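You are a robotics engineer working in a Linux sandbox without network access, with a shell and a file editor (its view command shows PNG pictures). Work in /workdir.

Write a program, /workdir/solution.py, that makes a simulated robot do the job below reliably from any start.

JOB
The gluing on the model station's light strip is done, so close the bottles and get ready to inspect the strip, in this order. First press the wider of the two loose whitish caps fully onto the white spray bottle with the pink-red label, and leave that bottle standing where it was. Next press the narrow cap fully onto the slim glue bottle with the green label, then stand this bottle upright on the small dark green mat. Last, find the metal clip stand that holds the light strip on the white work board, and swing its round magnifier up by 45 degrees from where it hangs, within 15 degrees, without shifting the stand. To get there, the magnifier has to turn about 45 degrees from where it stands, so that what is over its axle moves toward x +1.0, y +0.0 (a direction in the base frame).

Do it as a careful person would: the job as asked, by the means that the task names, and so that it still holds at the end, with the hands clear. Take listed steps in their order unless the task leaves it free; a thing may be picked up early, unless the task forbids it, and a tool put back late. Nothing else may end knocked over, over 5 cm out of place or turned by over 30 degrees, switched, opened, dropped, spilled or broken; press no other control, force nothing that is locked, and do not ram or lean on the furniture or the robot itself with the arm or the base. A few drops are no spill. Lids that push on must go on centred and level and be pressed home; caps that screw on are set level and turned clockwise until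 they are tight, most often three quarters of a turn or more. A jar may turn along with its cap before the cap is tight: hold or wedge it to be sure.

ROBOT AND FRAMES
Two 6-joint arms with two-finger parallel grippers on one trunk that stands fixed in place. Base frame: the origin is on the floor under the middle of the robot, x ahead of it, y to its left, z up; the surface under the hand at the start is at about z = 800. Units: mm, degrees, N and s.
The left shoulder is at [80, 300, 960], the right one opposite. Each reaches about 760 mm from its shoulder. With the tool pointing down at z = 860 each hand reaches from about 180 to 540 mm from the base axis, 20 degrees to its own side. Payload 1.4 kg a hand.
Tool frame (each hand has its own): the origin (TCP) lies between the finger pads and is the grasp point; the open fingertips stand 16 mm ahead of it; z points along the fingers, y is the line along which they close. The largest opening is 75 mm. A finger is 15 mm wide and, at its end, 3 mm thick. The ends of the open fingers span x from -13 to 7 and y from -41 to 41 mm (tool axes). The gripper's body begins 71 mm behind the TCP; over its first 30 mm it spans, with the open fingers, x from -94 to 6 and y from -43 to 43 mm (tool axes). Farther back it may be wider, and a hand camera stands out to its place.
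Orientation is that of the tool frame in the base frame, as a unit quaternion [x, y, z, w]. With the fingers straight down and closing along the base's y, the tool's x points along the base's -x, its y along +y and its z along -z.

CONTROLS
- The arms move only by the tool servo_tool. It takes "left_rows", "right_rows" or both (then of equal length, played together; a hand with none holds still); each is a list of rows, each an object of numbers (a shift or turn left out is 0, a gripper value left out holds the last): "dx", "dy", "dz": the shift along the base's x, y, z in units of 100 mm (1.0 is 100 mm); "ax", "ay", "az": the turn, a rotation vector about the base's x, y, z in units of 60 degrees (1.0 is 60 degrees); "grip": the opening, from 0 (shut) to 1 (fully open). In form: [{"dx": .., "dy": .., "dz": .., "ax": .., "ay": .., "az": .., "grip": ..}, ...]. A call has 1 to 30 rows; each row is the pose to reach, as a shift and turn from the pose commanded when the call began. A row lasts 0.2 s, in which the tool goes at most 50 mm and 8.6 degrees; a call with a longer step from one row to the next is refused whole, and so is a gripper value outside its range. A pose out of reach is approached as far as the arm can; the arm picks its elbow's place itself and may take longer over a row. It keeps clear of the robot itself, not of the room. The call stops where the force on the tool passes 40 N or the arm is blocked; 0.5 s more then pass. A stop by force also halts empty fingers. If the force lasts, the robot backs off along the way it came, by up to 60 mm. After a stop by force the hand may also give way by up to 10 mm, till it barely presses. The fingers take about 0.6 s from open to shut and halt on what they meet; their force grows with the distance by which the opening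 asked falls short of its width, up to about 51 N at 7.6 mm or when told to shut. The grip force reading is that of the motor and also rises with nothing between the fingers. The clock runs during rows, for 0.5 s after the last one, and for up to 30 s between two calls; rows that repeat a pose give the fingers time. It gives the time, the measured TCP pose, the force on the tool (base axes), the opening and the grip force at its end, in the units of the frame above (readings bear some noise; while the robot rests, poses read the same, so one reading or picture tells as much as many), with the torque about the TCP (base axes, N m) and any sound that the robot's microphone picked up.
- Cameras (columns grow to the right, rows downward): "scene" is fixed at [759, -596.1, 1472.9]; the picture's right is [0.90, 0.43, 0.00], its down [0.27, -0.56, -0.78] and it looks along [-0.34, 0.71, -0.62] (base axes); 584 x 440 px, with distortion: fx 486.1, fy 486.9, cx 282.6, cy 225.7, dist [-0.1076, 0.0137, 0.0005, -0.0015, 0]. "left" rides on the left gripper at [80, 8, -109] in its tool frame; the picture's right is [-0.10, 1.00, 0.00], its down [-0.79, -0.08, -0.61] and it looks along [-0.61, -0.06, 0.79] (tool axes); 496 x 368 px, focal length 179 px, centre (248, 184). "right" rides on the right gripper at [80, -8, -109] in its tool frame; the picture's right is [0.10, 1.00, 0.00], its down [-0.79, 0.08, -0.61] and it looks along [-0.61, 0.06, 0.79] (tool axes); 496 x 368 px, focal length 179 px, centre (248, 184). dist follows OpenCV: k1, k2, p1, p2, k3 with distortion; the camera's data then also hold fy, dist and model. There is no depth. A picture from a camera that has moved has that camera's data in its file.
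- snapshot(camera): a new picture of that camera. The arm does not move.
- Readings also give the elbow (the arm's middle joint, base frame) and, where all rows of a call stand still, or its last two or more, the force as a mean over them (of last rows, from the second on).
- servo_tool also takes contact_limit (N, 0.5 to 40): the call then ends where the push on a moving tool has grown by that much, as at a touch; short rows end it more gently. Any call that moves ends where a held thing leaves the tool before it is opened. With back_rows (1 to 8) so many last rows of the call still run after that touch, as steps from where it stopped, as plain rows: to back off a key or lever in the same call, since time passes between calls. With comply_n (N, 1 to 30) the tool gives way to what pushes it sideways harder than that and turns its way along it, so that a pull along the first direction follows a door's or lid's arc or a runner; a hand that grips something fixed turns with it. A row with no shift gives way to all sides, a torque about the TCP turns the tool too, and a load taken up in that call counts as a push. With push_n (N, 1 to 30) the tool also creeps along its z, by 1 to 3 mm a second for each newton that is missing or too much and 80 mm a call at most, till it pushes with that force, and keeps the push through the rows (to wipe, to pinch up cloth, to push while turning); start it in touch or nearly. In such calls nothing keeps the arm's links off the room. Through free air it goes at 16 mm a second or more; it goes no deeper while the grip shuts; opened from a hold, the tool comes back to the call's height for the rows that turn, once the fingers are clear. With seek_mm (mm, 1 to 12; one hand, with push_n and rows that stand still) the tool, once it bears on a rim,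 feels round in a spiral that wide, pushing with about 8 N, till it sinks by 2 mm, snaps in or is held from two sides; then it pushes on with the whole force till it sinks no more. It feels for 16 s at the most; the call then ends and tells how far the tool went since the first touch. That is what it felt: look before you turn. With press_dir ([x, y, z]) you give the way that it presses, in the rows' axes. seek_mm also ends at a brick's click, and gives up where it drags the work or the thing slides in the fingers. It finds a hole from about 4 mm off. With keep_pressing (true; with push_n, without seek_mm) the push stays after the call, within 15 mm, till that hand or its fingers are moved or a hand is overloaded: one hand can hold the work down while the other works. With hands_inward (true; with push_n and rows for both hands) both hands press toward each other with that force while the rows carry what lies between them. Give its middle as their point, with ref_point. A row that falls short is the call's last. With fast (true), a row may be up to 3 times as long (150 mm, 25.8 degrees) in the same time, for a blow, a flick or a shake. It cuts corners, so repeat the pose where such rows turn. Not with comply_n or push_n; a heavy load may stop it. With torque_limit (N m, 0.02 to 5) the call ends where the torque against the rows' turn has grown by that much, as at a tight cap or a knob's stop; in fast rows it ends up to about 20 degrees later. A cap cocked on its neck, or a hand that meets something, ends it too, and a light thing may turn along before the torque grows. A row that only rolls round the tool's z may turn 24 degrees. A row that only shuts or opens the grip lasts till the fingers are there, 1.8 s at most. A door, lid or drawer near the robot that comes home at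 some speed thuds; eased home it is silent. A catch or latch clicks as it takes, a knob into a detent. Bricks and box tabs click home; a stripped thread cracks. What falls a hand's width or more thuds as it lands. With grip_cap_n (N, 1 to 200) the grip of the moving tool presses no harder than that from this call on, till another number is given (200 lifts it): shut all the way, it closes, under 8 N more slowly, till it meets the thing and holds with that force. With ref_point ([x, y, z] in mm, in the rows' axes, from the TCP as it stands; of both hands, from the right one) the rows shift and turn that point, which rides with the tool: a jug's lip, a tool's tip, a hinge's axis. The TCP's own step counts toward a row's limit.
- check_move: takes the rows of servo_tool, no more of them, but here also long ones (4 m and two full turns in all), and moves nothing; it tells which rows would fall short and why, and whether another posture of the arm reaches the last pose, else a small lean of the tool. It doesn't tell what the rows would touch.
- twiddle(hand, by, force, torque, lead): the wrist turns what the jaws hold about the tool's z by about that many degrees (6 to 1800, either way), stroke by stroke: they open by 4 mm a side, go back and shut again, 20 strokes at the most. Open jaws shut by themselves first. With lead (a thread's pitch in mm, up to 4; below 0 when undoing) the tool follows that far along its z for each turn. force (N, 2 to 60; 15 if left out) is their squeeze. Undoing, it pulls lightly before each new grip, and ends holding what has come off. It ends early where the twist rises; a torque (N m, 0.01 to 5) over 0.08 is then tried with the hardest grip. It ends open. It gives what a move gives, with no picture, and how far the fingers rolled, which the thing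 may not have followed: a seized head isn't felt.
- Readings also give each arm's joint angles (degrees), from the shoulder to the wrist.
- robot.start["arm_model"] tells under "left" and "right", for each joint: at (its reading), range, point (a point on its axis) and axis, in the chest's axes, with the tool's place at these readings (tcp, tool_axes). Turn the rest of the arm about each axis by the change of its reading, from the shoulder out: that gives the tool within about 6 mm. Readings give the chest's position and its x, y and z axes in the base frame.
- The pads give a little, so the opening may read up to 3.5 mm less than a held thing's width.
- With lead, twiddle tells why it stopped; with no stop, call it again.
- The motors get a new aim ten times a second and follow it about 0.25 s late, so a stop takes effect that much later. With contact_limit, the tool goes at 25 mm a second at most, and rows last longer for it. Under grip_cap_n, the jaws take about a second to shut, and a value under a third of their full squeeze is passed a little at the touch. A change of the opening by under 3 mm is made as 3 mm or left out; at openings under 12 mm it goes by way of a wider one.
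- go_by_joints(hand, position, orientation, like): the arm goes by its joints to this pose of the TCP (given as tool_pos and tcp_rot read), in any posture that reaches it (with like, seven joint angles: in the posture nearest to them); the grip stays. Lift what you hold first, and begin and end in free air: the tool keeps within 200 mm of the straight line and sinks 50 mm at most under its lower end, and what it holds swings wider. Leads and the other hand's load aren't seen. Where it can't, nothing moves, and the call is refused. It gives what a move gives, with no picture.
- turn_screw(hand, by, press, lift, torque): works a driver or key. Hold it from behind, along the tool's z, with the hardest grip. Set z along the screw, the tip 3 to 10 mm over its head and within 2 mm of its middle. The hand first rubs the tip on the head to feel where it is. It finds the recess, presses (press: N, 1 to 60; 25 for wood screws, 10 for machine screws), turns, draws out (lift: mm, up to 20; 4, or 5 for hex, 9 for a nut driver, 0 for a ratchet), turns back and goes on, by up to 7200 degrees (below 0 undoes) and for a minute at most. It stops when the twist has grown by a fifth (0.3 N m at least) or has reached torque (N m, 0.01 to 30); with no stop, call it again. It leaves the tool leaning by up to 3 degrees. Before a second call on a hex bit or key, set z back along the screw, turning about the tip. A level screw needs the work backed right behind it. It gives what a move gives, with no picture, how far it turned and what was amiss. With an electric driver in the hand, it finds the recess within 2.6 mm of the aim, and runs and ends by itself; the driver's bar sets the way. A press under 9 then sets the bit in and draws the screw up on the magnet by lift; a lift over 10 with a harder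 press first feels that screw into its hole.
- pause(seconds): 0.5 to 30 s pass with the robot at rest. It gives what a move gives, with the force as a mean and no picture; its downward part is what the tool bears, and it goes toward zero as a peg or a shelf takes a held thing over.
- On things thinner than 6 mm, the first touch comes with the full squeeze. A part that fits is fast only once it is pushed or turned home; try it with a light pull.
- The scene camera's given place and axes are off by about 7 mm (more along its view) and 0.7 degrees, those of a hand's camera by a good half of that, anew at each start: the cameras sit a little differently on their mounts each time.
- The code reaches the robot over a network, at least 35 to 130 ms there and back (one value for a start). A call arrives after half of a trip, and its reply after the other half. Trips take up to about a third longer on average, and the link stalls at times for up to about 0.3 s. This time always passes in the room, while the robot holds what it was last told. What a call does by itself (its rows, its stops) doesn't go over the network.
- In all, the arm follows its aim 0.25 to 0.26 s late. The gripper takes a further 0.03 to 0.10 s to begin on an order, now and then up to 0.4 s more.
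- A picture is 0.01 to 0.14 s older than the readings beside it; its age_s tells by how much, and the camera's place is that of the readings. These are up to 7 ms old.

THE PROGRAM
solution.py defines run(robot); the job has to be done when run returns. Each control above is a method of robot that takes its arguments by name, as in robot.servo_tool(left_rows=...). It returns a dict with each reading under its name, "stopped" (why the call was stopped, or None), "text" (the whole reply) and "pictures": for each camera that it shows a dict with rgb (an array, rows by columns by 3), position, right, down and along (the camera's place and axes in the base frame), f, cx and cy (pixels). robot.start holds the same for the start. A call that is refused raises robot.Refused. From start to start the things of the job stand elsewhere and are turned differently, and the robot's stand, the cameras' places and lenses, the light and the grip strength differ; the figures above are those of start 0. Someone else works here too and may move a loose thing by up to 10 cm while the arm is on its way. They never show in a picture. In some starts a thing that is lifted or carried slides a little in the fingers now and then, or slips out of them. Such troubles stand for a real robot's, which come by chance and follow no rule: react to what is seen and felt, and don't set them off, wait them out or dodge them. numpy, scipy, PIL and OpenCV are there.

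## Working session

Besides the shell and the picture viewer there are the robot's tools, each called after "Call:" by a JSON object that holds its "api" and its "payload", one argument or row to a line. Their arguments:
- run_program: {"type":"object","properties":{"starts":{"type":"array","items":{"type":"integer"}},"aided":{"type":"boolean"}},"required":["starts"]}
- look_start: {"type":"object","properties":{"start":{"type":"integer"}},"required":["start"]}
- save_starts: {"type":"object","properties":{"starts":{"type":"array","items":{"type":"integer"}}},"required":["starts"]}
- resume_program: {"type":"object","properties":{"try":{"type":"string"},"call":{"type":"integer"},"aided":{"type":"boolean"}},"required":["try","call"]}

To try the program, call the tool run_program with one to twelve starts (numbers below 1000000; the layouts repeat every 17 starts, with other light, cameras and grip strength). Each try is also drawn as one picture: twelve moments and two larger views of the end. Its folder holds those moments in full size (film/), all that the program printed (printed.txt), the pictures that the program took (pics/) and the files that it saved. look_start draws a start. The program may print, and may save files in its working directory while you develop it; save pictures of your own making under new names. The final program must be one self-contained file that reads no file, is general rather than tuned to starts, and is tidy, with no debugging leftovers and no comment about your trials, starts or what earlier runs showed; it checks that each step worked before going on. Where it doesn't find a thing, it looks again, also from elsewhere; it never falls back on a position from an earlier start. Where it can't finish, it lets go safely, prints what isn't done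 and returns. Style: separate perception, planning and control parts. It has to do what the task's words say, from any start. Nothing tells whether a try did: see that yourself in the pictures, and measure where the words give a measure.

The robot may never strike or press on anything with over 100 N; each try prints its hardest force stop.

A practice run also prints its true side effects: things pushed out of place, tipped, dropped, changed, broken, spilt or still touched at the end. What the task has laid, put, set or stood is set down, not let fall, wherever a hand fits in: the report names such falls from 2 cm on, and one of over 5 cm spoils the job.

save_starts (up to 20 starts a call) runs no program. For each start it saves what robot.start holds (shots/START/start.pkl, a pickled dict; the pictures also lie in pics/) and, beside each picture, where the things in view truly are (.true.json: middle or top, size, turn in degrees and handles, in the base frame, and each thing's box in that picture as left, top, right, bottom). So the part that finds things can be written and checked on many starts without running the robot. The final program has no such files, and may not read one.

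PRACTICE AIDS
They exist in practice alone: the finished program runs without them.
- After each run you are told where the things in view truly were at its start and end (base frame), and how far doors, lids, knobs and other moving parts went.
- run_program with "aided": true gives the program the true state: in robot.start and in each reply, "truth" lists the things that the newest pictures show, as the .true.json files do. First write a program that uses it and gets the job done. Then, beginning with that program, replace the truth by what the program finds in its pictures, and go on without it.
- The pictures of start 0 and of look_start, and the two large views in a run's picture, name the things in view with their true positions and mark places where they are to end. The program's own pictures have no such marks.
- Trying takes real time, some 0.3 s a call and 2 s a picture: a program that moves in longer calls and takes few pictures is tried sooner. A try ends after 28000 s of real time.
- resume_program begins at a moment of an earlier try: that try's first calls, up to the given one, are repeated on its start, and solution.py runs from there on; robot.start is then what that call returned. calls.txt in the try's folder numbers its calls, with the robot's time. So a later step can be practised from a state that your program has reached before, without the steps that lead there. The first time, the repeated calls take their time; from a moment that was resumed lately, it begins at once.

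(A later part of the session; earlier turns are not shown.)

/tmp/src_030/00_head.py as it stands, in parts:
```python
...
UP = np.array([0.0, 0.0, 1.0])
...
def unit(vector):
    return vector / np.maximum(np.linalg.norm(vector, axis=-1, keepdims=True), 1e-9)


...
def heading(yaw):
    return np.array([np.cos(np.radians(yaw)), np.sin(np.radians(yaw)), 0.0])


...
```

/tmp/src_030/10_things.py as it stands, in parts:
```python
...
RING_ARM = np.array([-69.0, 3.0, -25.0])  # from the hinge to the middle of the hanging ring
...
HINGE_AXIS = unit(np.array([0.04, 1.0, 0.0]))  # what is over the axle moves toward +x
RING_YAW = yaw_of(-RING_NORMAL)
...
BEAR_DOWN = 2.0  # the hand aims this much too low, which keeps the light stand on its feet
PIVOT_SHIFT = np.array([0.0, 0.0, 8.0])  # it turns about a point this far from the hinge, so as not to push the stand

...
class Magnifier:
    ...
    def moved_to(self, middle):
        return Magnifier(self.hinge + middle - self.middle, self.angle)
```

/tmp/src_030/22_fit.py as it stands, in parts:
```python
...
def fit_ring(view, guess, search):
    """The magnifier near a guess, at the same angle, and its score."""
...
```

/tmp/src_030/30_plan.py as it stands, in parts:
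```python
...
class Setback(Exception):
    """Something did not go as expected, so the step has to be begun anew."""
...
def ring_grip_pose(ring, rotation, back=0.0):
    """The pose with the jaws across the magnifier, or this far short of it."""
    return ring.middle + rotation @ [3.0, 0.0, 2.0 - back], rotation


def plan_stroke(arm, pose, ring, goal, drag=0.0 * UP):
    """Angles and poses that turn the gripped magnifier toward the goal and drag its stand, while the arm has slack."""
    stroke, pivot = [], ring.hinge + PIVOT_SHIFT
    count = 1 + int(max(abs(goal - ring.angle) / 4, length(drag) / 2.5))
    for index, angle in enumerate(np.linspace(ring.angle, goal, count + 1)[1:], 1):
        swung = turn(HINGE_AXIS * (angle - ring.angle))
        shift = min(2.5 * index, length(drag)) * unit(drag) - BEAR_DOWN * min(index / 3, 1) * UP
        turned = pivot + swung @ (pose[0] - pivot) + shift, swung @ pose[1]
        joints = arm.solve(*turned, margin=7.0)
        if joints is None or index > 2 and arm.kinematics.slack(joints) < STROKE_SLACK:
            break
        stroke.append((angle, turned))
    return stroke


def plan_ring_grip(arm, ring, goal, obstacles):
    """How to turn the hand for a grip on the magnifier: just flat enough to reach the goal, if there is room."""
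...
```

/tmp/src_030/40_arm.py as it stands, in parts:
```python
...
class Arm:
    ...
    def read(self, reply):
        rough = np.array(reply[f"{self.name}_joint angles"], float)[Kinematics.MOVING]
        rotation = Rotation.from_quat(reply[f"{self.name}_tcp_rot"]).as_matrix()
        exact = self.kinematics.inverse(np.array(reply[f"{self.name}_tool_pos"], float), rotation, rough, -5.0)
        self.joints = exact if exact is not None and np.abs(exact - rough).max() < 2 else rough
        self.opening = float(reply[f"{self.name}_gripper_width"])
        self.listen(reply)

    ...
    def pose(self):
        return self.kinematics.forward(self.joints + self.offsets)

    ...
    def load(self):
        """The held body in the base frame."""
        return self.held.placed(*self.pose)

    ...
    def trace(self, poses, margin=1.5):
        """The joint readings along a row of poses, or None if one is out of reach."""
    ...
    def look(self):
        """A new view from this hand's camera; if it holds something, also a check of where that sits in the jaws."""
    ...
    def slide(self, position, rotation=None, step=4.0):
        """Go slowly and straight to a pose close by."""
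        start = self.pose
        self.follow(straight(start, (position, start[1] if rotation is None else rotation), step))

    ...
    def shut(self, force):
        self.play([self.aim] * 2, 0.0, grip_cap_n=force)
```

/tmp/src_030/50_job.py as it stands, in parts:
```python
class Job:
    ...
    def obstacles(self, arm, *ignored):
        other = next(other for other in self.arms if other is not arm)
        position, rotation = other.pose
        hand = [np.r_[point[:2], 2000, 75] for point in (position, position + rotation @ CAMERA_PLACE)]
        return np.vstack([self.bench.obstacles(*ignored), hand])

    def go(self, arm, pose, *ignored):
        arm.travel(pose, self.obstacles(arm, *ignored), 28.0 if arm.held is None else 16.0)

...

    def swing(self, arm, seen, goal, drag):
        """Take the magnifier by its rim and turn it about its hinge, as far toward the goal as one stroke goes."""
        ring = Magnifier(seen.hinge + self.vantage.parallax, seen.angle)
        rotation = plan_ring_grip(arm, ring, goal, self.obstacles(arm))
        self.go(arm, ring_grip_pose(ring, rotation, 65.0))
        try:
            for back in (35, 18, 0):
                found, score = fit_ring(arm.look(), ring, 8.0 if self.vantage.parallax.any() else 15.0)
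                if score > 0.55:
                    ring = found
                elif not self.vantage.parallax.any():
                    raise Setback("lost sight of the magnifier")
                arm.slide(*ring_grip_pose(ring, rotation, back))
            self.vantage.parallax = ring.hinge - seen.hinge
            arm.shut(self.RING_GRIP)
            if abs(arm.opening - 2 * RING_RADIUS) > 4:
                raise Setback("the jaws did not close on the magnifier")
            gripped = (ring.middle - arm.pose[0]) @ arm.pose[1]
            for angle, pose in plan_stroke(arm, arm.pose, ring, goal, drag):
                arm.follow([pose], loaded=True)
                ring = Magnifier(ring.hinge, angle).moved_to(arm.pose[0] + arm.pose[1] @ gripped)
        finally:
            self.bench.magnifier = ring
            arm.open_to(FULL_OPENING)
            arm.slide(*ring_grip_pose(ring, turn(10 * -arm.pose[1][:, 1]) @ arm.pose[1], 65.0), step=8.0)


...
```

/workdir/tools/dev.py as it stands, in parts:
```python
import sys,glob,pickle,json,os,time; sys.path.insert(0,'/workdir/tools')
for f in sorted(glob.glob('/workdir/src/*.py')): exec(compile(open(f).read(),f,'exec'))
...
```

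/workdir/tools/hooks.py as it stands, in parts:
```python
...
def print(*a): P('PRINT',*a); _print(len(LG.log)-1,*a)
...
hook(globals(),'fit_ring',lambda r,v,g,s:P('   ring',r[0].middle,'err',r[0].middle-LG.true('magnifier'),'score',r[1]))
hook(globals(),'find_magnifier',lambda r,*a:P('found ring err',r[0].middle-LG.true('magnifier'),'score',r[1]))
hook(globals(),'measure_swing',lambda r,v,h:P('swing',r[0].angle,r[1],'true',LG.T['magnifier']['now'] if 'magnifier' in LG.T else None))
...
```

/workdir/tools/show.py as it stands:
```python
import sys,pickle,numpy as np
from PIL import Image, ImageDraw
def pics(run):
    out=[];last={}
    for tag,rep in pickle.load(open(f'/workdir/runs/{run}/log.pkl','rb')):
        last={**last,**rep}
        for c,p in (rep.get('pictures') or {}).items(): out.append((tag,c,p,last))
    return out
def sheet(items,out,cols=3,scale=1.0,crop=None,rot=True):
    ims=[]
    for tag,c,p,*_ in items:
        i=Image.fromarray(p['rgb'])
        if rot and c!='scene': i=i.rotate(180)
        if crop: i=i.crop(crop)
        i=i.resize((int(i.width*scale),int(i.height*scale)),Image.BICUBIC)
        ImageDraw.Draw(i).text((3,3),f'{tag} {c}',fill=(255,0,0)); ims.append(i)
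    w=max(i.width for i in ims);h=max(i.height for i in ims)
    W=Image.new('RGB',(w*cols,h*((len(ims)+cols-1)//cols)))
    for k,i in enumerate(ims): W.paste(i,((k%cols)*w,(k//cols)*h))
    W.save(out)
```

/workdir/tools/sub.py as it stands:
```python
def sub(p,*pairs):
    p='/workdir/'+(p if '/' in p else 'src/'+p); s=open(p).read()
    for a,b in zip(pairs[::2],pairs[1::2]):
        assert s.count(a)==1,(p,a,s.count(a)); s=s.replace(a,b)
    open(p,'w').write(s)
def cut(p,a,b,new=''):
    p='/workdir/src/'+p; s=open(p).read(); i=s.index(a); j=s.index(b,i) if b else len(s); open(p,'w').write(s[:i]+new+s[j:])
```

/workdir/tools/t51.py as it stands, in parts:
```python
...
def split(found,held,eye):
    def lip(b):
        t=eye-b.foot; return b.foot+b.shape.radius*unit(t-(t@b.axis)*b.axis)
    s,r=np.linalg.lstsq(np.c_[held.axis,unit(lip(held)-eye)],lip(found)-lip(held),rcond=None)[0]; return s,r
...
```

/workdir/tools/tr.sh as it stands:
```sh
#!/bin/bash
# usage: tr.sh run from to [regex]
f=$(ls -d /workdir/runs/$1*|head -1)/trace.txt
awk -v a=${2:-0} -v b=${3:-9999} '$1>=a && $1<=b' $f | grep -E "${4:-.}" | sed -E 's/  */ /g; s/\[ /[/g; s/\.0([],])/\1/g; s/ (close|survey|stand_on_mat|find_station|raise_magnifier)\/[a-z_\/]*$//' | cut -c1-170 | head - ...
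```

Call:
{"api": "run_program", "payload": {
  "starts": [117,120,123]
}}

```text
start 117: the program ran to its end; ended at 467 s after 286 calls; force stops 0; side effects: none; picture: runs/031_start117/film.png
truly, at the start (base frame, mm): glue activator bottle middle [403.0, -72.0, 852.0], turned 143.0 degrees; instant glue bottle middle [483.0, 129.0, 847.0], turned -21.0 degrees; small craft mat middle [654.0, -72.0, 803.0], turned -90.0 degrees; magnifier middle [669.0, 85.0, 856.0], turned to -0.2 degrees (shut -5.0, open 95.0); glue cap middle [490.0, 180.0, 811.0], turned -90.0 degrees; spray cap middle [500.0, -160.0, 814.0], turned -90.0 degrees; activator spray button middle [403.0, -72.0, 915.0], slid to -0.0 (shut 0.0, open 5.0); notched model roof middle [670.0, 350.0, 810.0], turned -84.0 degrees; model entrance steps middle [630.0, 510.0, 806.0], turned -86.0 degrees; spare clamp pin middle [729.0, 169.0, 851.0], turned to -0.0 degrees (shut -50.0, open 50.0); spare-clamp wing nut middle [739.0, 169.0, 863.0], turned to -0.0 degrees (shut -180.0, open 90.0); pliers handle middle [744.0, -164.0, 828.0], turned to 34.0 degrees (shut 0.0, open 50.0); magnifier wing nut middle [725.0, 81.0, 886.0], turned to 0.0 degrees (shut -180.0, open 90.0); long-nose pliers middle [782.0, -171.0, 828.0], turned 63.0 degrees; stand cross bar middle [750.0, 97.0, 876.0], turned to -0.0 degrees (shut -60.0, open 60.0); helping-hands stand middle [750.0, 86.0, 851.0], turned -91.0 degrees
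truly, at the end (base frame, mm): glue activator bottle middle [404.0, -72.0, 852.0], turned 143.0 degrees; instant glue bottle middle [658.0, -76.0, 851.0], turned -46.0 degrees; small craft mat middle [654.0, -72.0, 803.0], turned -90.0 degrees; magnifier middle [668.0, 84.0, 906.0], turned to 40.5 degrees (shut -5.0, open 95.0); spray cap middle [404.0, -72.0, 912.0], turned -77.0 degrees; notched model roof middle [670.0, 350.0, 810.0], turned -84.0 degrees; model wall panel middle [510.0, -700.0, 801.0], turned -90.0 degrees; sponge middle [390.0, -780.0, 816.0]
truly, parts that move: magnifier turns from -5 (shut) to 95 (open) degrees: -0.2 at the start, -0.2 to 40.5 on the way, 40.5 at the end; activator spray button slides from 0 (shut) to 5 (open) mm: -0 at the start, -0 to -0 on the way, -0 at the end; spare clamp pin turns from -50 (shut) to 50 (open) degrees: -0 at the start, -0 to -0 on the way, -0 at the end; spare-clamp wing nut turns from -180 (shut) to 90 (open) degrees: -0 at the start, -0 to -0 on the way, -0 at the end; pliers handle turns from 0 (shut) to 50 (open) degrees: 34 at the start, 34 to 34 on the way, 34 at the end; magnifier wing nut turns from -180 (shut) to 90 (open) degrees: 0 at the start, 0 to 0 on the way, 0 at the end; stand cross bar turns from -60 (shut) to 60 (open) degrees: -0 at the start, -0.2 to -0 on the way, -0.2 at the end; bar wing nut turns from -180 (shut) to 90 (open) degrees: -0 at the start, -0 to -0 on the way, -0 at the end
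27 While trying to cap the spray bottle: the wide cap is not where it was.
102 While trying to cap the glue bottle: the narrow cap has slipped out of the jaws.
136 While trying to cap the glue bottle: the glue bottle is not where it was.
285 All done.

start 120: the program ran to its end; ended at 182 s after 87 calls; force stops 0; side effects: activator/cap tipped; picture: runs/031_start120/film.png
truly, at the start (base frame, mm): glue activator bottle middle [381.0, -11.0, 852.0], turned -163.0 degrees; instant glue bottle middle [495.0, 239.0, 847.0], turned -89.0 degrees; small craft mat middle [604.0, -22.0, 803.0], turned -90.0 degrees; magnifier middle [619.0, 135.0, 856.0], turned to -0.2 degrees (shut -5.0, open 95.0); glue cap middle [440.0, 230.0, 811.0], turned -90.0 degrees; spray cap middle [450.0, -110.0, 814.0], turned -90.0 degrees; notched model roof middle [620.0, 400.0, 810.0], turned -84.0 degrees; activator spray button middle [381.0, -11.0, 915.0], slid to -0.0 (shut 0.0, open 5.0); magnifier wing nut middle [675.0, 131.0, 886.0], turned to 0.0 degrees (shut -180.0, open 90.0); model entrance steps middle [580.0, 560.0, 806.0], turned -86.0 degrees; stand cross bar middle [700.0, 147.0, 876.0], turned to -0.0 degrees (shut -60.0, open 60.0); helping-hands stand middle [700.0, 136.0, 851.0], turned -91.0 degrees; green circuit board middle [675.0, 502.0, 801.0], turned -98.0 degrees; pliers handle middle [694.0, -114.0, 828.0], turned to 34.0 degrees (shut 0.0, open 50.0); model wall panel middle [460.0, -650.0, 801.0], turned -90.0 degrees; clip wing nut middle [697.0, 87.0, 895.0], turned to 0.0 degrees (shut -180.0, open 90.0)
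truly, at the end (base frame, mm): glue activator bottle middle [381.0, -11.0, 852.0], turned -163.0 degrees; instant glue bottle middle [495.0, 239.0, 847.0], turned -89.0 degrees; small craft mat middle [604.0, -22.0, 803.0], turned -90.0 degrees; magnifier middle [619.0, 135.0, 856.0], turned to -0.2 degrees (shut -5.0, open 95.0); glue cap middle [440.0, 230.0, 811.0], turned -90.0 degrees; model wall panel middle [460.0, -650.0, 801.0], turned -90.0 degrees; notched model roof middle [620.0, 400.0, 810.0], turned -84.0 degrees; spray cap middle [397.0, -97.0, 810.0], turned 142.0 degrees; model entrance steps middle [580.0, 560.0, 806.0], turned -86.0 degrees; sponge middle [340.0, -730.0, 816.0]; activator spray button middle [381.0, -11.0, 915.0], slid to -0.0 (shut 0.0, open 5.0); top bench cabinet drawer middle [510.0, -600.0, 671.0], slid to 0.0 (shut 0.0, open 455.0); green circuit board middle [675.0, 502.0, 801.0], turned -98.0 degrees; wire spool middle [659.0, -629.0, 815.0], turned 60.0 degrees
truly, parts that move: magnifier turns from -5 (shut) to 95 (open) degrees: -0.2 at the start, -0.2 to -0.2 on the way, -0.2 at the end; activator spray button slides from 0 (shut) to 5 (open) mm: -0 at the start, -0 to -0 on the way, -0 at the end; magnifier wing nut turns from -180 (shut) to 90 (open) degrees: 0 at the start, 0 to 0 on the way, 0 at the end; stand cross bar turns from -60 (shut) to 60 (open) degrees: -0 at the start, -0 to -0 on the way, -0 at the end; pliers handle turns from 0 (shut) to 50 (open) degrees: 34 at the start, 34 to 34 on the way, 34 at the end; clip wing nut turns from -180 (shut) to 90 (open) degrees: 0 at the start, 0 to 0 on the way, 0 at the end; clip arm turns from -60 (shut) to 60 (open) degrees: -0 at the start, -0 to -0 on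 the way, -0 at the end; crocodile clip turns from 0 (shut) to 26 (open) degrees: -0.1 at the start, -0.1 to -0.1 on the way, -0.1 at the end
29 While trying to cap the spray bottle: the wide cap is not where it was.
55 While trying to cap the spray bottle: the wide cap has slipped out of the jaws.
72 While trying to cap the spray bottle: the wide cap is not where it was seen.
86 While trying to cap the spray bottle: the wide cap is not where it was seen.
86 Not done: cap the spray bottle; cap the glue bottle; stand the glue bottle on the mat; swing the magnifier up

start 123: the program ran to its end; ended at 492 s after 311 calls; force stops 0; side effects: none; picture: runs/031_start123/film.png
truly, at the start (base frame, mm): glue activator bottle middle [385.0, -43.0, 852.0], turned -61.0 degrees; instant glue bottle middle [512.0, 81.0, 847.0], turned 51.0 degrees; small craft mat middle [654.0, -122.0, 803.0], turned -90.0 degrees; magnifier middle [669.0, 35.0, 856.0], turned to -0.2 degrees (shut -5.0, open 95.0); spray cap middle [500.0, -210.0, 814.0], turned -90.0 degrees; glue cap middle [490.0, 130.0, 811.0], turned -90.0 degrees; activator spray button middle [385.0, -43.0, 915.0], slid to -0.0 (shut 0.0, open 5.0); notched model roof middle [670.0, 300.0, 810.0], turned -84.0 degrees; green circuit board middle [725.0, 402.0, 801.0], turned -98.0 degrees; pliers handle middle [744.0, -214.0, 828.0], turned to 34.0 degrees (shut 0.0, open 50.0); spare clamp pin middle [729.0, 119.0, 851.0], turned to -0.0 degrees (shut -50.0, open 50.0); spare-clamp wing nut middle [739.0, 119.0, 863.0], turned to -0.0 degrees (shut -180.0, open 90.0); long-nose pliers middle [782.0, -221.0, 828.0], turned 63.0 degrees; yellow strip lead middle [765.0, -151.0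, 881.0]; solder reel middle [801.0, 391.0, 815.0], turned -70.0 degrees; blue strip lead middle [754.0, -88.0, 846.0]
truly, at the end (base frame, mm): glue activator bottle middle [385.0, -43.0, 852.0], turned -61.0 degrees; instant glue bottle middle [648.0, -130.0, 851.0], turned 45.0 degrees; small craft mat middle [654.0, -122.0, 803.0], turned -90.0 degrees; magnifier middle [664.0, 26.0, 915.0], turned to 48.2 degrees (shut -5.0, open 95.0); spray cap middle [385.0, -43.0, 912.0], turned -115.0 degrees; notched model roof middle [670.0, 300.0, 810.0], turned -84.0 degrees
truly, parts that move: magnifier turns from -5 (shut) to 95 (open) degrees: -0.2 at the start, -0.2 to 48.2 on the way, 48.2 at the end; activator spray button slides from 0 (shut) to 5 (open) mm: -0 at the start, -0 to -0 on the way, -0 at the end; pliers handle turns from 0 (shut) to 50 (open) degrees: 34 at the start, 34 to 34 on the way, 34 at the end; spare clamp pin turns from -50 (shut) to 50 (open) degrees: -0 at the start, -0 to -0 on the way, -0 at the end; spare-clamp wing nut turns from -180 (shut) to 90 (open) degrees: -0 at the start, -0 to -0 on the way, -0 at the end; magnifier wing nut turns from -180 (shut) to 90 (open) degrees: 0 at the start, 0 to 0 on the way, 0 at the end; stand cross bar turns from -60 (shut) to 60 (open) degrees: -0 at the start, -0.1 to -0 on the way, -0 at the end; clip wing nut turns from -180 (shut) to 90 (open) degrees: 0 at the start, 0 to 0 on the way, 0 at the end
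29 While trying to cap the spray bottle: the wide cap is not where it was.
104 While trying to cap the glue bottle: the narrow cap has slipped out of the jaws.
136 While trying to cap the glue bottle: the glue bottle is not where it was.
274 While trying to swing the magnifier up: the jaws did not close on the magnifier.
310 All done.
```

```bash
cd /workdir && for s in 117 120; do echo == $s; grep -E "FAULT|PRINT|SLID|shut|!!" runs/031_start$s/trace.txt | cut -c1-120 | head -24; done; bash tools/tr.sh 031_start123 236 292 'STAND|STROKE|swing|ring|shut|PRINT|go ' 60
```

```text
== 117
17 FAULT after survey
22 FAULT before pick
27 PRINT While trying to cap the spray bottle: the wide cap is not where it was.
49 shut right w 19.60 f 20.50
50 FAULT slip wide cap
71 shut right w 18.50 f 31.60
75 shut right w 18.30 f 55.00
76   !! close/fit_cap/seat_cap/press/push heard snap stopped None
98 shut left w 9.00 f 26.40
99 FAULT slip narrow cap
102 PRINT While trying to cap the glue bottle: the narrow cap has slipped out of the jaws.
129 shut left w 9.00 f 28.70
133 FAULT bottle before centring
136 PRINT While trying to cap the glue bottle: the glue bottle is not where it was.
177 shut left w 8.80 f 35.00
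197 shut left w 9.00 f 31.90
199   !! close/fit_cap/seat_cap/press/push heard snap stopped None
218 shut right w 25.50 f 8.70
219 FAULT slip glue bottle
245 shut left w 59.20 f 14.80
260 shut left w 59.80 f 13.90
276 shut left w 58.50 f 8.40
285 PRINT All done.
== 120
17 FAULT after survey
24 FAULT before pick
29 PRINT While trying to cap the spray bottle: the wide cap is not where it was.
51 shut right w 19.60 f 17.50
52 FAULT slip wide cap
55 PRINT While trying to cap the spray bottle: the wide cap has slipped out of the jaws.
72 PRINT While trying to cap the spray bottle: the wide cap is not where it was seen.
86 PRINT While trying to cap the spray bottle: the wide cap is not where it was seen.
86 PRINT Not done: cap the spray bottle; cap the glue bottle; stand the glue bottle on the mat; swing the magnifier up
236 ring [662.9 31.9 853.5] err [nan nan nan] score 0.77
238 ring [656.3 38.6 855.2] err [nan nan nan] score 0.80
240 shut left w 60.10 f 14.40
240 STROKE 0.00 48.00 to 11.08 drag [-0. -0. -0.] slack 54.27
246 go left [569. 97.5 980. ] yaw -32 pitch 55 miss [-0.5 0.9 -2.7] rows 6 t 403.60
247 STAND [2. -3. 0.] 0.98 true None
247 swing 12.00 0.79 true None
248 go left [610.9 75.4 892.3] yaw -43 pitch 67 miss [-1. 1.6 -0.3] rows 6 t 406.20
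249 ring [657. 38. 864.8] err [nan nan nan] score 0.84
251 ring [649.6 38.9 866.6] err [nan nan nan] score 0.79
253 ring [657.6 32.9 866.4] err [nan nan nan] score 0.83
255 shut left w 59.70 f 11.40
255 STROKE 12.00 48.00 to 30.00 drag [-2. 3. -0.] slack 71.04
263 go left [569. 97.5 980. ] yaw -32 pitch 55 miss [0.7 -0.2 -3.2] rows 6 t 424.00
264 STAND [3. -5. 0.] 0.85 true None
264 swing 26.00 0.87 true None
265 go left [611.4 71. 897.3] yaw -41 pitch 75 miss [0.3 -0.1 -1. ] rows 6 t 426.70
266 ring [646.4 40.8 887.9] err [nan nan nan] score 0.70
268 ring [636.7 45.5 877.9] err [nan nan nan] score 0.59
270 ring [628.5 43.3 876.5] err [nan nan nan] score 0.59
272 shut left w 55.80 f 11.40
274 PRINT While trying to swing the magnifier up: the jaws did not close on the magnifier.
275 go left [310. 400. 1000.] yaw 20 pitch 20 miss [0.4 -1.1 -0.7] rows 18 t 442.10
277 go left [569. 97.5 980. ] yaw -32 pitch 55 miss [1.9 0.4 2. ] rows 17 t 447.20
278 STAND [-4. -2. 0.] 0.82 true None
278 swing 24.00 0.92 true None
279 go left [577.9 86.7 895.5] yaw -44 pitch 67 miss [-0.8 -0.4 0.2] rows 6 t 449.80
280 ring [638.8 42.6 881.3] err [nan nan nan] score 0.63
282 ring [646.5 33. 889.4] err [nan nan nan] score 0.72
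284 ring [650. 29.6 890.5] err [nan nan nan] score 0.72
286 shut left w 60.10 f 13.60
286 STROKE 24.00 48.00 to 37.71 drag [4. 2. -0.] slack 71.87
```

```bash
cd /workdir && cat > tools/t55.py <<'EOF'
from dev import *
import re
for d in sorted(glob.glob('/workdir/runs/0[23]*')):
    if int(os.path.basename(d)[:3])<int(sys.argv[1]): continue
    L=open(d+'/trace.txt').read().split('\n'); o=[]; cur=None; hinge=None; par=np.zeros(3); sh=np.zeros(3); ang=0; fits=[]
    num=lambda s: np.array([float(x) for x in s.split()])
    i0=max([i for i,l in enumerate(L) if 'found ring' in l] or [len(L)])
    for l in L[i0:]:
        m=re.search(r' ring \[([^\]]*)\].*score ([\d.]+)',l)
        if m:
            if hinge is None: hinge=num(m[1])-RING_ARM
            else: fits.append((num(m[1]),float(m[2])))
        m=re.search(r'STAND \[([^\]]*)\]',l)
        if m: sh=num(m[1])
        m=re.search(r' swing ([-\d.]+)',l)
        if m: ang=float(m[1])
        m=re.search(r'shut \w+ w ([\d.]+)',l)
        if m and fits:
            seen=Magnifier(hinge+sh,ang).middle; u=unit(heading(RING_YAW)-0.3*UP)
            o.append(' '.join('%.0f/%.0f'%((f-seen)@u,100*s) for f,s in fits)+' w%.0f'%float(m[1])); fits=[]
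    print(os.path.basename(d)[1:].replace('_start','/').ljust(6),' | '.join(o))
EOF
python tools/t55.py 28
```

```text
28/100 1/79 5/81 4/82 w59 | -2/77 2/74 3/79 w60 | -3/67 -0/64 9/66 w59
28/101 8/90 8/85 8/85 w60 | 10/84 1/78 2/79 w60 | 7/71 5/68 5/68 w60 | 2/67 2/70 4/69 w60
28/102 4/82 3/78 -2/80 w60 | 5/77 -2/72 -1/76 w60 | 11/61 12/62 7/68 w59
28/103 8/84 18/88 6/82 w60 | -0/74 10/70 6/72 w60
28/104 7/80 2/83 12/88 w59 | -5/82 -5/71 0/68 w60
28/105 8/90 8/75 3/73 w60 | 4/80 8/80 11/73 w58 | 10/80 4/76 4/75 w60 | 5/78 -2/64 4/77 w60 | -0/79 0/74 5/78 w60 | -1/71 8/69 3/75 w60 | -0/68 7/61 15/63 w59
28/106 8/90 7/84 12/82 w59 | 5/79 3/74 8/82 w59 | 8/71 1/80 2/77 w60 | 8/65 -3/69 -4/68 w60
28/107 9/88 9/87 9/85 w60 | 8/67 12/69 3/72 w60
28/108 8/83 14/83 9/85 w60 | 4/68 14/68 8/68 w60
28/109 6/80 6/79 11/79 w59 | 3/77 8/77 4/71 w60 | 11/64 4/68 3/66 w60 | 3/61 -3/66 8/62 w60
29/101 9/89 9/84 9/86 w60 | 9/81 2/76 2/79 w60 | 7/69 2/68 5/65 w60 | 1/65 2/64 6/62 w60
29/108 8/82 14/83 9/86 w60 | 2/69 8/66 16/64 w59 | 2/74 10/57 7/68 w60
29/110 8/79 14/80 14/82 w59 | -0/82 0/76 11/67 w59
29/111 7/87 13/86 6/85 w59 | -10/79 2/71 -4/72 w60
29/112 8/80 9/84 14/86 w59 | -0/85 1/81 2/80 w60
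29/113 
29/114 6/74 12/84 8/82 w60 | 0/78 0/84 1/81 w60
29/115 2/82 8/84 8/90 w59 | -8/79 -6/69 -1/67 w60
29/116 1/81 13/83 11/86 w59 | 9/69 9/63 14/69 w60 | -2/65 -1/70 1/72 w60
30/103 8/81 12/86 7/82 w60 | -0/68 5/66 13/69 w59
30/111 7/89 7/84 6/83 w59 | 6/66 -6/67 4/69 w60
30/113 14/76 7/78 6/77 w60 | 6/76 5/71 0/74 w60 | 14/62 10/62 9/71 w59
30/24  6/79 6/85 9/89 w59 | -2/83 3/78 3/82 w60 | 10/66 1/67 1/72 w60
30/47  0/86 1/82 -4/81 w60 | -12/79 -12/72 -8/68 w60
31/117 7/78 7/84 6/88 w59 | -6/82 0/76 1/80 w60 | 9/61 14/65 15/64 w58
31/120 
31/123 1/85 7/77 -3/80 w60 | -1/84 -7/79 2/83 w60 | -14/70 -21/59 -25/59 w56 | -12/63 -3/72 2/72 w60 | -8/65 -7/65 -1/67 w60
```

```bash
cd /workdir && cat > /tmp/e.py <<'EOF'
import sys; sys.path.insert(0,'/workdir/tools')
from sub import *
cut('50_job.py','    def swing(','            arm.shut(self.RING_GRIP)','''    def swing(self, arm, seen, goal, drag):
        """Take the magnifier by its rim and turn it about its hinge, as far toward the goal as one stroke goes."""
        ring = Magnifier(seen.hinge + self.vantage.parallax, seen.angle)
        rotation = plan_ring_grip(arm, ring, goal, self.obstacles(arm))
        self.go(arm, ring_grip_pose(ring, rotation, 65.0))
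        try:
            for back in (35, 18, 0):
                first_look = not self.vantage.parallax.any()
                found, score = fit_ring(arm.look(), ring, 15.0 if first_look else 8.0)
                if first_look and score < 0.55:
                    raise Setback("lost sight of the magnifier")
                trust = 1.0 if first_look else np.clip((score - 0.5) / 0.4, 0.0, 0.7)
                ring = ring.moved_to(ring.middle + trust * (found.middle - ring.middle))
                self.vantage.parallax = ring.hinge - seen.hinge
                arm.slide(*ring_grip_pose(ring, rotation, back))
''')
EOF
python /tmp/e.py; cat > tools/t56.py <<'EOF'
from dev import *
for d in sorted(glob.glob('/workdir/runs/'+sys.argv[1]+'*')):
    L=pickle.load(open(d+'/log.pkl','rb')); o=[]; ref=None; last=None; ph=None; S=[]
    for tag,r in L:
        T={t['name']:t for t in r.get('truth') or []}
        if 'magnifier' not in T or 'raise_magnifier' not in tag: continue
        s=T.get('helping-hands stand'); m=T['magnifier']
        if s is None: continue
        st=np.array([*s['centre'][:2],s['yaw'],m['now']],float)
        p='shut' if tag.endswith('shut') else 'open' if 'open_to' in tag else 'stroke' if tag.endswith('swing/_f1') else 'other'
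        if last is None: last=ref=st
        if S and S[-1][0]==p: S[-1][1]+=st-last
        else: S.append([p,st-last])
        last=st
    tot={p:sum((x for q,x in S if q==p),np.zeros(4)) for p in ('shut','stroke','open','other')}
    if last is not None: print(os.path.basename(d)[4:].ljust(8),sum(q=='shut' for q,_ in S),*[f'{p} {np.round(v,0)}' for p,v in tot.items()],'=',np.round(last-ref,0))
EOF
python tools/t56.py 026; python tools/t56.py 027
```

```text
start20  7 shut [ 1. -2. -1. -0.] stroke [0. 0. 0. 0.] open [ 1. -1.  0. -0.] other [-4. -3.  4. 45.] = [-2. -6.  3. 45.]
start38  4 shut [-2.  0.  3. -0.] stroke [0. 0. 0. 0.] open [0. 0. 0. 0.] other [-6. -2.  2. 47.] = [-8. -2.  5. 47.]
start41  3 shut [-2.  0.  2.  0.] stroke [0. 0. 0. 0.] open [ 0.  0.  0. -0.] other [ 5. -5.  0. 42.] = [ 3. -5.  2. 42.]
start43  2 shut [ 0.  0.  0. -0.] stroke [0. 0. 0. 0.] open [0. 0. 0. 0.] other [-2. -2.  1. 47.] = [-2. -2.  1. 47.]
start46  2 shut [0. 0. 0. 0.] stroke [0. 0. 0. 0.] open [ 0.  0. -2. -0.] other [ 0. -1.  4. 46.] = [ 0. -1.  2. 46.]
start47  2 shut [0. 0. 0. 0.] stroke [0. 0. 0. 0.] open [ 0.  0.  0. -0.] other [-1. -1.  1. 47.] = [-1. -1.  1. 47.]
start48  3 shut [-1.  0.  2.  0.] stroke [0. 0. 0. 0.] open [0. 0. 0. 0.] other [-2. -2.  2. 48.] = [-3. -2.  4. 48.]
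start49  3 shut [-2. -1.  1. -0.] stroke [0. 0. 0. 0.] open [ 0.  0.  0. -0.] other [-3. -3.  1. 43.] = [-5. -4.  2. 43.]
start53  2 shut [-1.  0. -1.  0.] stroke [0. 0. 0. 0.] open [ 0. -1.  0. -0.] other [ 0. -1.  4. 45.] = [-1. -2.  3. 45.]
start61  2 shut [ 1.  0. -2. -0.] stroke [0. 0. 0. 0.] open [ 0.  0.  0. -0.] other [ 2. -2.  4. 45.] = [ 3. -2.  2. 45.]
start32  3 shut [-1.  1.  3.  0.] stroke [ 0. -3. -1. 44.] open [-1.  0.  1.  0.] other [0. 0. 0. 0.] = [-2. -2.  3. 44.]
start47  2 shut [0. 0. 2. 0.] stroke [-6. -1.  0. 47.] open [0. 0. 0. 0.] other [0. 0. 0. 0.] = [-6. -1.  2. 47.]
```

```bash
cd /workdir && grep -H "STAND" runs/02[67]*/trace.txt | sed -E 's/  */ /g; s/runs.0//; s/_start/\//; s/.trace.txt:[0-9]+ STAND//; s/\[ /[/g; s/\.([] ])/\1/g' | awk '{k=$1; $1=""; a[k]=a[k] " |" $0} END{for(k in a) print k a[k]}' | sort | cut -c1-330; grep -H "STAND" runs/0{28,29,30}*/trace.txt | sed -E 's/  */ /g; s/runs.0//; s/_start/\//; s/.trace.txt:[0-9]+ STAND//; s/\[ /[/g; s/\.([] ])/\1/g; s/ 0\] .*/]/' | awk '{k=$1; $1=""; a[k]=a[k] $0} END{for(k in a) print k a[k]}' | sort
```

```text
26/20 | [2 0 0] 0.95 true [2 -1 0] | [3 -1 0] 0.92 true [2 -1 0] | [4 -3 0] 0.92 true [3 -3 0] | [2 -2 0] 0.96 true [0 -2 0] | [1 -3 0] 0.90 true [-2 -3 0] | [0 -4 0] 0.91 true [-1 -4 0] | [0 -6 0] 0.89 true [-2 -6 0]
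26/38 | [2 -2 0] 0.96 true [-1 0 0] | [1 -2 0] 0.88 true [-3 0 0] | [1 -2 0] 0.78 true [-6 -1 0] | [1 -3 0] 0.74 true [-8 -2 0]
26/41 | [0 1 0] 0.99 true [1 -1 0] | [2 -1 0] 0.98 true [2 -2 0] | [4 -4 0] 0.98 true [3 -5 0]
26/43 | [3 -2 0] 0.99 true [0 -1 0] | [1 -2 0] 0.98 true [-2 -2 0]
26/46 | [1 -1 0] 0.99 true [0 -1 0] | [2 0 0] 0.98 true [0 -1 0]
26/47 | [3 -1 0] 0.99 true [0 -1 0] | [1 -1 0] 0.99 true [-1 -1 0]
26/48 | [1 0 0] 0.98 true [0 -1 0] | [-2 -3 0] 0.82 true [-5 -1 0] | [-3 0 0] 0.83 true [-3 -2 0]
26/49 | [3 -2 0] 0.99 true [1 -2 0] | [-1 -3 0] 0.93 true [-3 -3 0] | [-2 -5 0] 0.85 true [-5 -4 0]
26/53 | [-1 -1 0] 0.98 true [-2 -1 0] | [1 -1 0] 0.98 true [-1 -2 0]
26/61 | [0 -1 0] 0.99 true [0 -1 0] | [4 -2 0] 0.96 true [3 -2 0]
27/32 | [3 -4 0] 0.98 true [0 -2 0] | [-4 -1 0] 0.83 true [-5 -1 0] | [-1 -3 0] 0.94 true [-2 -2 0]
27/47 | [0 -1 0] 0.98 true [-3 -1 0] | [-3 -1 0] 0.82 true [-6 -1 0]
28/100 [1 1] [1 0] [1 -2]
28/101 [1 0] [2 0] [-3 0] [0 -2]
28/102 [2 0] [0 -2] [-2 -1]
28/103 [1 -1] [3 -1]
28/104 [0 0] [1 -2]
28/105 [4 -1] [6 -3] [5 -3] [6 -5] [5 -5] [0 -3] [-1 -4]
28/106 [1 -1] [-1 0] [-1 -2] [-1 -2]
28/107 [1 0] [-1 -2]
28/108 [3 -2] [3 -4]
28/109 [1 0] [-1 -1] [3 -2] [-1 -1]
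29/101 [3 0] [2 0] [-2 -1] [1 -3]
29/108 [1 1] [-2 -1] [-1 -1]
29/110 [1 -1] [-2 0]
29/111 [2 -1] [0 -1]
29/112 [2 -2] [1 -2]
29/114 [2 0] [3 0]
29/115 [0 0] [-2 -1]
29/116 [-1 0] [-3 -2] [-2 -2]
30/103 [1 1] [-1 -2]
30/111 [1 -1] [0 0]
30/113 [3 -2] [3 -3] [1 -2]
30/24 [1 -1] [0 0] [3 -3]
30/47 [1 -1] [1 -1]
```

```bash
cd /workdir && cat > /tmp/e.py <<'EOF'
import sys; sys.path.insert(0,'/workdir/tools')
from sub import *
sub('10_things.py','''PIVOT_SHIFT =''','''SIDE_LEAD = 0.1  # for each degree it leads by this much along the axle, which keeps the stand from turning
PIVOT_SHIFT =''')
sub('30_plan.py','''        turned = pivot + swung @ (pose[0] - pivot) + shift, swung @ pose[1]
''','''        turned = pivot + swung @ (pose[0] - pivot) + shift + SIDE_LEAD * (angle - ring.angle) * HINGE_AXIS, swung @ pose[1]
''')
EOF
python /tmp/e.py; bash tools/build.sh
```

```text
1855 solution.py
```

Call:
{"api": "run_program", "payload": {
  "starts": [38,123,116,49,121],
  "aided": true
}}

```text
start 38: the program ran to its end; ended at 276 s after 192 calls; force stops 0; side effects: none; picture: runs/032_start38/film.png
truly, at the start (base frame, mm): glue activator bottle middle [385.0, -43.0, 852.0], turned -61.0 degrees; instant glue bottle middle [512.0, 81.0, 847.0], turned 51.0 degrees; small craft mat middle [654.0, -122.0, 803.0], turned -90.0 degrees; magnifier middle [669.0, 35.0, 856.0], turned to -0.2 degrees (shut -5.0, open 95.0); spray cap middle [500.0, -210.0, 814.0], turned -90.0 degrees; glue cap middle [490.0, 130.0, 811.0], turned -90.0 degrees; activator spray button middle [385.0, -43.0, 915.0], slid to -0.0 (shut 0.0, open 5.0); notched model roof middle [670.0, 300.0, 810.0], turned -84.0 degrees; green circuit board middle [725.0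, 402.0, 801.0], turned -98.0 degrees; pliers handle middle [744.0, -214.0, 828.0], turned to 34.0 degrees (shut 0.0, open 50.0); spare clamp pin middle [729.0, 119.0, 851.0], turned to -0.0 degrees (shut -50.0, open 50.0); spare-clamp wing nut middle [739.0, 119.0, 863.0], turned to -0.0 degrees (shut -180.0, open 90.0); long-nose pliers middle [782.0, -221.0, 828.0], turned 63.0 degrees; yellow strip lead middle [765.0, -151.0, 881.0]; solder reel middle [801.0, 391.0, 815.0], turned -70.0 degrees; blue strip lead middle [754.0, -88.0, 846.0]
truly, at the end (base frame, mm): glue activator bottle middle [385.0, -43.0, 852.0], turned -61.0 degrees; instant glue bottle middle [650.0, -129.0, 851.0], turned 40.0 degrees; small craft mat middle [654.0, -122.0, 803.0], turned -90.0 degrees; magnifier middle [668.0, 33.0, 912.0], turned to 45.2 degrees (shut -5.0, open 95.0); spray cap middle [385.0, -43.0, 912.0], turned -67.0 degrees; notched model roof middle [670.0, 300.0, 810.0], turned -84.0 degrees
truly, parts that move: magnifier turns from -5 (shut) to 95 (open) degrees: -0.2 at the start, -0.2 to 45.3 on the way, 45.2 at the end; activator spray button slides from 0 (shut) to 5 (open) mm: -0 at the start, -0 to -0 on the way, -0 at the end; pliers handle turns from 0 (shut) to 50 (open) degrees: 34 at the start, 34 to 34 on the way, 34 at the end; spare clamp pin turns from -50 (shut) to 50 (open) degrees: -0 at the start, -0 to -0 on the way, -0 at the end; spare-clamp wing nut turns from -180 (shut) to 90 (open) degrees: -0 at the start, -0 to -0 on the way, 0 at the end; magnifier wing nut turns from -180 (shut) to 90 (open) degrees: 0 at the start, 0 to 0 on the way, 0 at the end; stand cross bar turns from -60 (shut) to 60 (open) degrees: -0 at the start,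 -0.1 to -0 on the way, -0.1 at the end; clip wing nut turns from -180 (shut) to 90 (open) degrees: 0 at the start, 0 to 0 on the way, 0 at the end
191 All done.

start 123: the program ran to its end; ended at 285 s after 196 calls; force stops 0; side effects: none; picture: runs/032_start123/film.png
truly, at the start (base frame, mm): glue activator bottle middle [385.0, -43.0, 852.0], turned -61.0 degrees; instant glue bottle middle [512.0, 81.0, 847.0], turned 51.0 degrees; small craft mat middle [654.0, -122.0, 803.0], turned -90.0 degrees; magnifier middle [669.0, 35.0, 856.0], turned to -0.2 degrees (shut -5.0, open 95.0); spray cap middle [500.0, -210.0, 814.0], turned -90.0 degrees; glue cap middle [490.0, 130.0, 811.0], turned -90.0 degrees; activator spray button middle [385.0, -43.0, 915.0], slid to -0.0 (shut 0.0, open 5.0); notched model roof middle [670.0, 300.0, 810.0], turned -84.0 degrees; green circuit board middle [725.0, 402.0, 801.0], turned -98.0 degrees; pliers handle middle [744.0, -214.0, 828.0], turned to 34.0 degrees (shut 0.0, open 50.0); spare clamp pin middle [729.0, 119.0, 851.0], turned to -0.0 degrees (shut -50.0, open 50.0); spare-clamp wing nut middle [739.0, 119.0, 863.0], turned to -0.0 degrees (shut -180.0, open 90.0); long-nose pliers middle [782.0, -221.0, 828.0], turned 63.0 degrees; yellow strip lead middle [765.0, -151.0, 881.0]; solder reel middle [801.0, 391.0, 815.0], turned -70.0 degrees; blue strip lead middle [754.0, -88.0, 846.0]
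truly, at the end (base frame, mm): glue activator bottle middle [385.0, -43.0, 852.0], turned -61.0 degrees; instant glue bottle middle [652.0, -132.0, 851.0], turned 40.0 degrees; small craft mat middle [654.0, -122.0, 803.0], turned -90.0 degrees; magnifier middle [665.0, 33.0, 912.0], turned to 45.4 degrees (shut -5.0, open 95.0); spray cap middle [385.0, -43.0, 912.0], turned -73.0 degrees; notched model roof middle [670.0, 300.0, 810.0], turned -84.0 degrees
truly, parts that move: magnifier turns from -5 (shut) to 95 (open) degrees: -0.2 at the start, -0.3 to 45.4 on the way, 45.4 at the end; activator spray button slides from 0 (shut) to 5 (open) mm: -0 at the start, -0 to -0 on the way, -0 at the end; pliers handle turns from 0 (shut) to 50 (open) degrees: 34 at the start, 34 to 34 on the way, 34 at the end; spare clamp pin turns from -50 (shut) to 50 (open) degrees: -0 at the start, -0 to -0 on the way, -0 at the end; spare-clamp wing nut turns from -180 (shut) to 90 (open) degrees: -0 at the start, -0 to -0 on the way, 0 at the end; magnifier wing nut turns from -180 (shut) to 90 (open) degrees: 0 at the start, 0 to 0 on the way, 0 at the end; stand cross bar turns from -60 (shut) to 60 (open) degrees: -0 at the start, -0 to -0 on the way, 0 at the end; clip wing nut turns from -180 (shut) to 90 (open) degrees: 0 at the start, 0 to 0 on the way, 0 at the end
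195 All done.

start 116: the program ran to its end; ended at 270 s after 189 calls; force stops 0; side effects: none; picture: runs/032_start116/film.png
truly, at the start (base frame, mm): glue activator bottle middle [481.0, -115.0, 852.0], turned -121.0 degrees; instant glue bottle middle [396.0, 95.0, 847.0], turned 147.0 degrees; small craft mat middle [604.0, -122.0, 803.0], turned -90.0 degrees; magnifier middle [619.0, 35.0, 856.0], turned to -0.2 degrees (shut -5.0, open 95.0); spray cap middle [450.0, -210.0, 814.0], turned -90.0 degrees; glue cap middle [440.0, 130.0, 811.0], turned -90.0 degrees; activator spray button middle [481.0, -115.0, 915.0], slid to -0.0 (shut 0.0, open 5.0); notched model roof middle [620.0, 300.0, 810.0], turned -84.0 degrees; model entrance steps middle [580.0, 460.0, 806.0], turned -86.0 degrees; green circuit board middle [675.0, 402.0, 801.0], turned -98.0 degrees; pliers handle middle [694.0, -214.0, 828.0], turned to 34.0 degrees (shut 0.0, open 50.0); spare-clamp wing nut middle [689.0, 119.0, 863.0], turned to -0.0 degrees (shut -180.0, open 90.0); long-nose pliers middle [732.0, -221.0, 828.0], turned 63.0 degrees; yellow strip lead middle [715.0, -151.0, 881.0]; solder reel middle [751.0, 391.0, 815.0], turned -70.0 degrees; blue strip lead middle [704.0, -88.0, 846.0]
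truly, at the end (base frame, mm): glue activator bottle middle [482.0, -114.0, 852.0], turned -121.0 degrees; instant glue bottle middle [605.0, -128.0, 851.0], turned 128.0 degrees; small craft mat middle [604.0, -122.0, 803.0], turned -90.0 degrees; magnifier middle [621.0, 33.0, 912.0], turned to 45.5 degrees (shut -5.0, open 95.0); model entrance steps middle [580.0, 460.0, 806.0], turned -86.0 degrees; spray cap middle [482.0, -114.0, 912.0], turned -90.0 degrees; notched model roof middle [620.0, 300.0, 810.0], turned -84.0 degrees; green circuit board middle [675.0, 402.0, 801.0], turned -98.0 degrees; glue cap middle [605.0, -128.0, 892.0], turned -94.0 degrees; model wall panel middle [460.0, -750.0, 801.0], turned -90.0 degrees
truly, parts that move: magnifier turns from -5 (shut) to 95 (open) degrees: -0.2 at the start, -0.2 to 45.5 on the way, 45.5 at the end; activator spray button slides from 0 (shut) to 5 (open) mm: -0 at the start, -0 to -0 on the way, -0 at the end; pliers handle turns from 0 (shut) to 50 (open) degrees: 34 at the start, 34 to 34 on the way, 34 at the end; spare-clamp wing nut turns from -180 (shut) to 90 (open) degrees: -0 at the start, -0 to -0 on the way, 0 at the end; magnifier wing nut turns from -180 (shut) to 90 (open) degrees: 0 at the start, 0 to 0 on the way, 0 at the end; clip wing nut turns from -180 (shut) to 90 (open) degrees: 0 at the start, 0 to 0 on the way, 0 at the end; clip arm turns from -60 (shut) to 60 (open) degrees: -0 at the start, -0.1 to -0 on the way, -0.1 at the end; stand cross bar turns from -60 (shut) to 60 (open) degrees: -0 at the start, -0.1 to -0 on the way, -0.1 at the end
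188 All done.

start 49: the program ran to its end; ended at 298 s after 202 calls; force stops 0; side effects: none; picture: runs/032_start49/film.png
truly, at the start (base frame, mm): glue activator bottle middle [403.0, -72.0, 852.0], turned 143.0 degrees; instant glue bottle middle [483.0, 129.0, 847.0], turned -21.0 degrees; small craft mat middle [654.0, -72.0, 803.0], turned -90.0 degrees; magnifier middle [669.0, 85.0, 856.0], turned to -0.2 degrees (shut -5.0, open 95.0); glue cap middle [490.0, 180.0, 811.0], turned -90.0 degrees; spray cap middle [500.0, -160.0, 814.0], turned -90.0 degrees; activator spray button middle [403.0, -72.0, 915.0], slid to -0.0 (shut 0.0, open 5.0); notched model roof middle [670.0, 350.0, 810.0], turned -84.0 degrees; model entrance steps middle [630.0, 510.0, 806.0], turned -86.0 degrees; spare clamp pin middle [729.0, 169.0, 851.0], turned to -0.0 degrees (shut -50.0, open 50.0); spare-clamp wing nut middle [739.0, 169.0, 863.0], turned to -0.0 degrees (shut -180.0, open 90.0); pliers handle middle [744.0, -164.0, 828.0], turned to 34.0 degrees (shut 0.0, open 50.0); magnifier wing nut middle [725.0, 81.0, 886.0], turned to 0.0 degrees (shut -180.0, open 90.0); long-nose pliers middle [782.0, -171.0, 828.0], turned 63.0 degrees; stand cross bar middle [750.0, 97.0, 876.0], turned to -0.0 degrees (shut -60.0, open 60.0); helping-hands stand middle [750.0, 86.0, 851.0], turned -91.0 degrees
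truly, at the end (base frame, mm): glue activator bottle middle [403.0, -72.0, 852.0], turned 142.0 degrees; instant glue bottle middle [660.0, -74.0, 851.0], turned -46.0 degrees; small craft mat middle [654.0, -72.0, 803.0], turned -90.0 degrees; magnifier middle [669.0, 84.0, 909.0], turned to 42.9 degrees (shut -5.0, open 95.0); spray cap middle [403.0, -72.0, 912.0], turned -78.0 degrees; notched model roof middle [670.0, 350.0, 810.0], turned -84.0 degrees; model wall panel middle [510.0, -700.0, 801.0], turned -90.0 degrees; sponge middle [390.0, -780.0, 816.0]
truly, parts that move: magnifier turns from -5 (shut) to 95 (open) degrees: -0.2 at the start, -0.3 to 43 on the way, 42.9 at the end; activator spray button slides from 0 (shut) to 5 (open) mm: -0 at the start, -0 to -0 on the way, -0 at the end; spare clamp pin turns from -50 (shut) to 50 (open) degrees: -0 at the start, -0 to -0 on the way, -0 at the end; spare-clamp wing nut turns from -180 (shut) to 90 (open) degrees: -0 at the start, -0 to -0 on the way, 0 at the end; pliers handle turns from 0 (shut) to 50 (open) degrees: 34 at the start, 34 to 34 on the way, 34 at the end; magnifier wing nut turns from -180 (shut) to 90 (open) degrees: 0 at the start, 0 to 0 on the way, 0 at the end; stand cross bar turns from -60 (shut) to 60 (open) degrees: -0 at the start, -0.3 to -0 on the way, -0.3 at the end; bar wing nut turns from -180 (shut) to 90 (open) degrees: -0 at the start, -0 to -0 on the way, -0 at the end
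201 All done.

start 121: the program ran to its end; ended at 285 s after 192 calls; force stops 0; side effects: none; picture: runs/032_start121/film.png
truly, at the start (base frame, mm): glue activator bottle middle [342.0, -36.0, 852.0], turned -69.0 degrees; instant glue bottle middle [426.0, 149.0, 847.0], turned 145.0 degrees; small craft mat middle [554.0, -122.0, 803.0], turned -90.0 degrees; magnifier middle [569.0, 35.0, 856.0], turned to -0.2 degrees (shut -5.0, open 95.0); spray cap middle [400.0, -210.0, 814.0], turned -90.0 degrees; glue cap middle [390.0, 130.0, 811.0], turned -90.0 degrees; notched model roof middle [570.0, 300.0, 810.0], turned -84.0 degrees; model entrance steps middle [530.0, 460.0, 806.0], turned -86.0 degrees; green circuit board middle [625.0, 402.0, 801.0], turned -98.0 degrees; pliers handle middle [644.0, -214.0, 828.0], turned to 34.0 degrees (shut 0.0, open 50.0); activator spray button middle [342.0, -36.0, 915.0], slid to -0.0 (shut 0.0, open 5.0); spare clamp pin middle [629.0, 119.0, 851.0], turned to -0.0 degrees (shut -50.0, open 50.0); long-nose pliers middle [682.0, -221.0, 828.0], turned 63.0 degrees; spare-clamp wing nut middle [639.0, 119.0, 863.0], turned to -0.0 degrees (shut -180.0, open 90.0); yellow strip lead middle [665.0, -151.0, 881.0]; solder reel middle [701.0, 391.0, 815.0], turned -70.0 degrees
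truly, at the end (base frame, mm): glue activator bottle middle [342.0, -36.0, 852.0], turned -69.0 degrees; instant glue bottle middle [557.0, -103.0, 851.0], turned 129.0 degrees; small craft mat middle [554.0, -122.0, 803.0], turned -90.0 degrees; magnifier middle [569.0, 31.0, 909.0], turned to 42.9 degrees (shut -5.0, open 95.0); model entrance steps middle [530.0, 460.0, 806.0], turned -86.0 degrees; notched model roof middle [570.0, 300.0, 810.0], turned -84.0 degrees; green circuit board middle [625.0, 402.0, 801.0], turned -98.0 degrees; spray cap middle [342.0, -36.0, 912.0], turned -73.0 degrees; soldering iron middle [702.0, 485.0, 842.0], turned -90.0 degrees; glue cap middle [557.0, -103.0, 892.0], turned -109.0 degrees; model wall panel middle [410.0, -750.0, 801.0], turned -90.0 degrees; wire spool middle [530.0, 717.0, 815.0], turned 10.0 degrees; pliers handle middle [644.0, -214.0, 828.0], turned to 34.0 degrees (shut 0.0, open 50.0); solder reel middle [701.0, 391.0, 815.0], turned -70.0 degrees; long-nose pliers middle [682.0, -221.0, 828.0], turned 63.0 degrees; spare clamp pin middle [624.0, 118.0, 851.0], turned to -0.0 degrees (shut -50.0, open 50.0)
truly, parts that move: magnifier turns from -5 (shut) to 95 (open) degrees: -0.2 at the start, -0.2 to 43 on the way, 42.9 at the end; pliers handle turns from 0 (shut) to 50 (open) degrees: 34 at the start, 34 to 34 on the way, 34 at the end; activator spray button slides from 0 (shut) to 5 (open) mm: -0 at the start, -0 to -0 on the way, -0 at the end; spare clamp pin turns from -50 (shut) to 50 (open) degrees: -0 at the start, -0 to -0 on the way, -0 at the end; spare-clamp wing nut turns from -180 (shut) to 90 (open) degrees: -0 at the start, -0 to -0 on the way, 0 at the end; clip arm turns from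 -60 (shut) to 60 (open) degrees: -0 at the start, -0.1 to -0 on the way, -0.1 at the end; clip wing nut turns from -180 (shut) to 90 (open) degrees: 0 at the start, 0 to 0 on the way, 0 at the end; magnifier wing nut turns from -180 (shut) to 90 (open) degrees: 0 at the start, 0 to 0 on the way, 0 at the end
191 All done.
```

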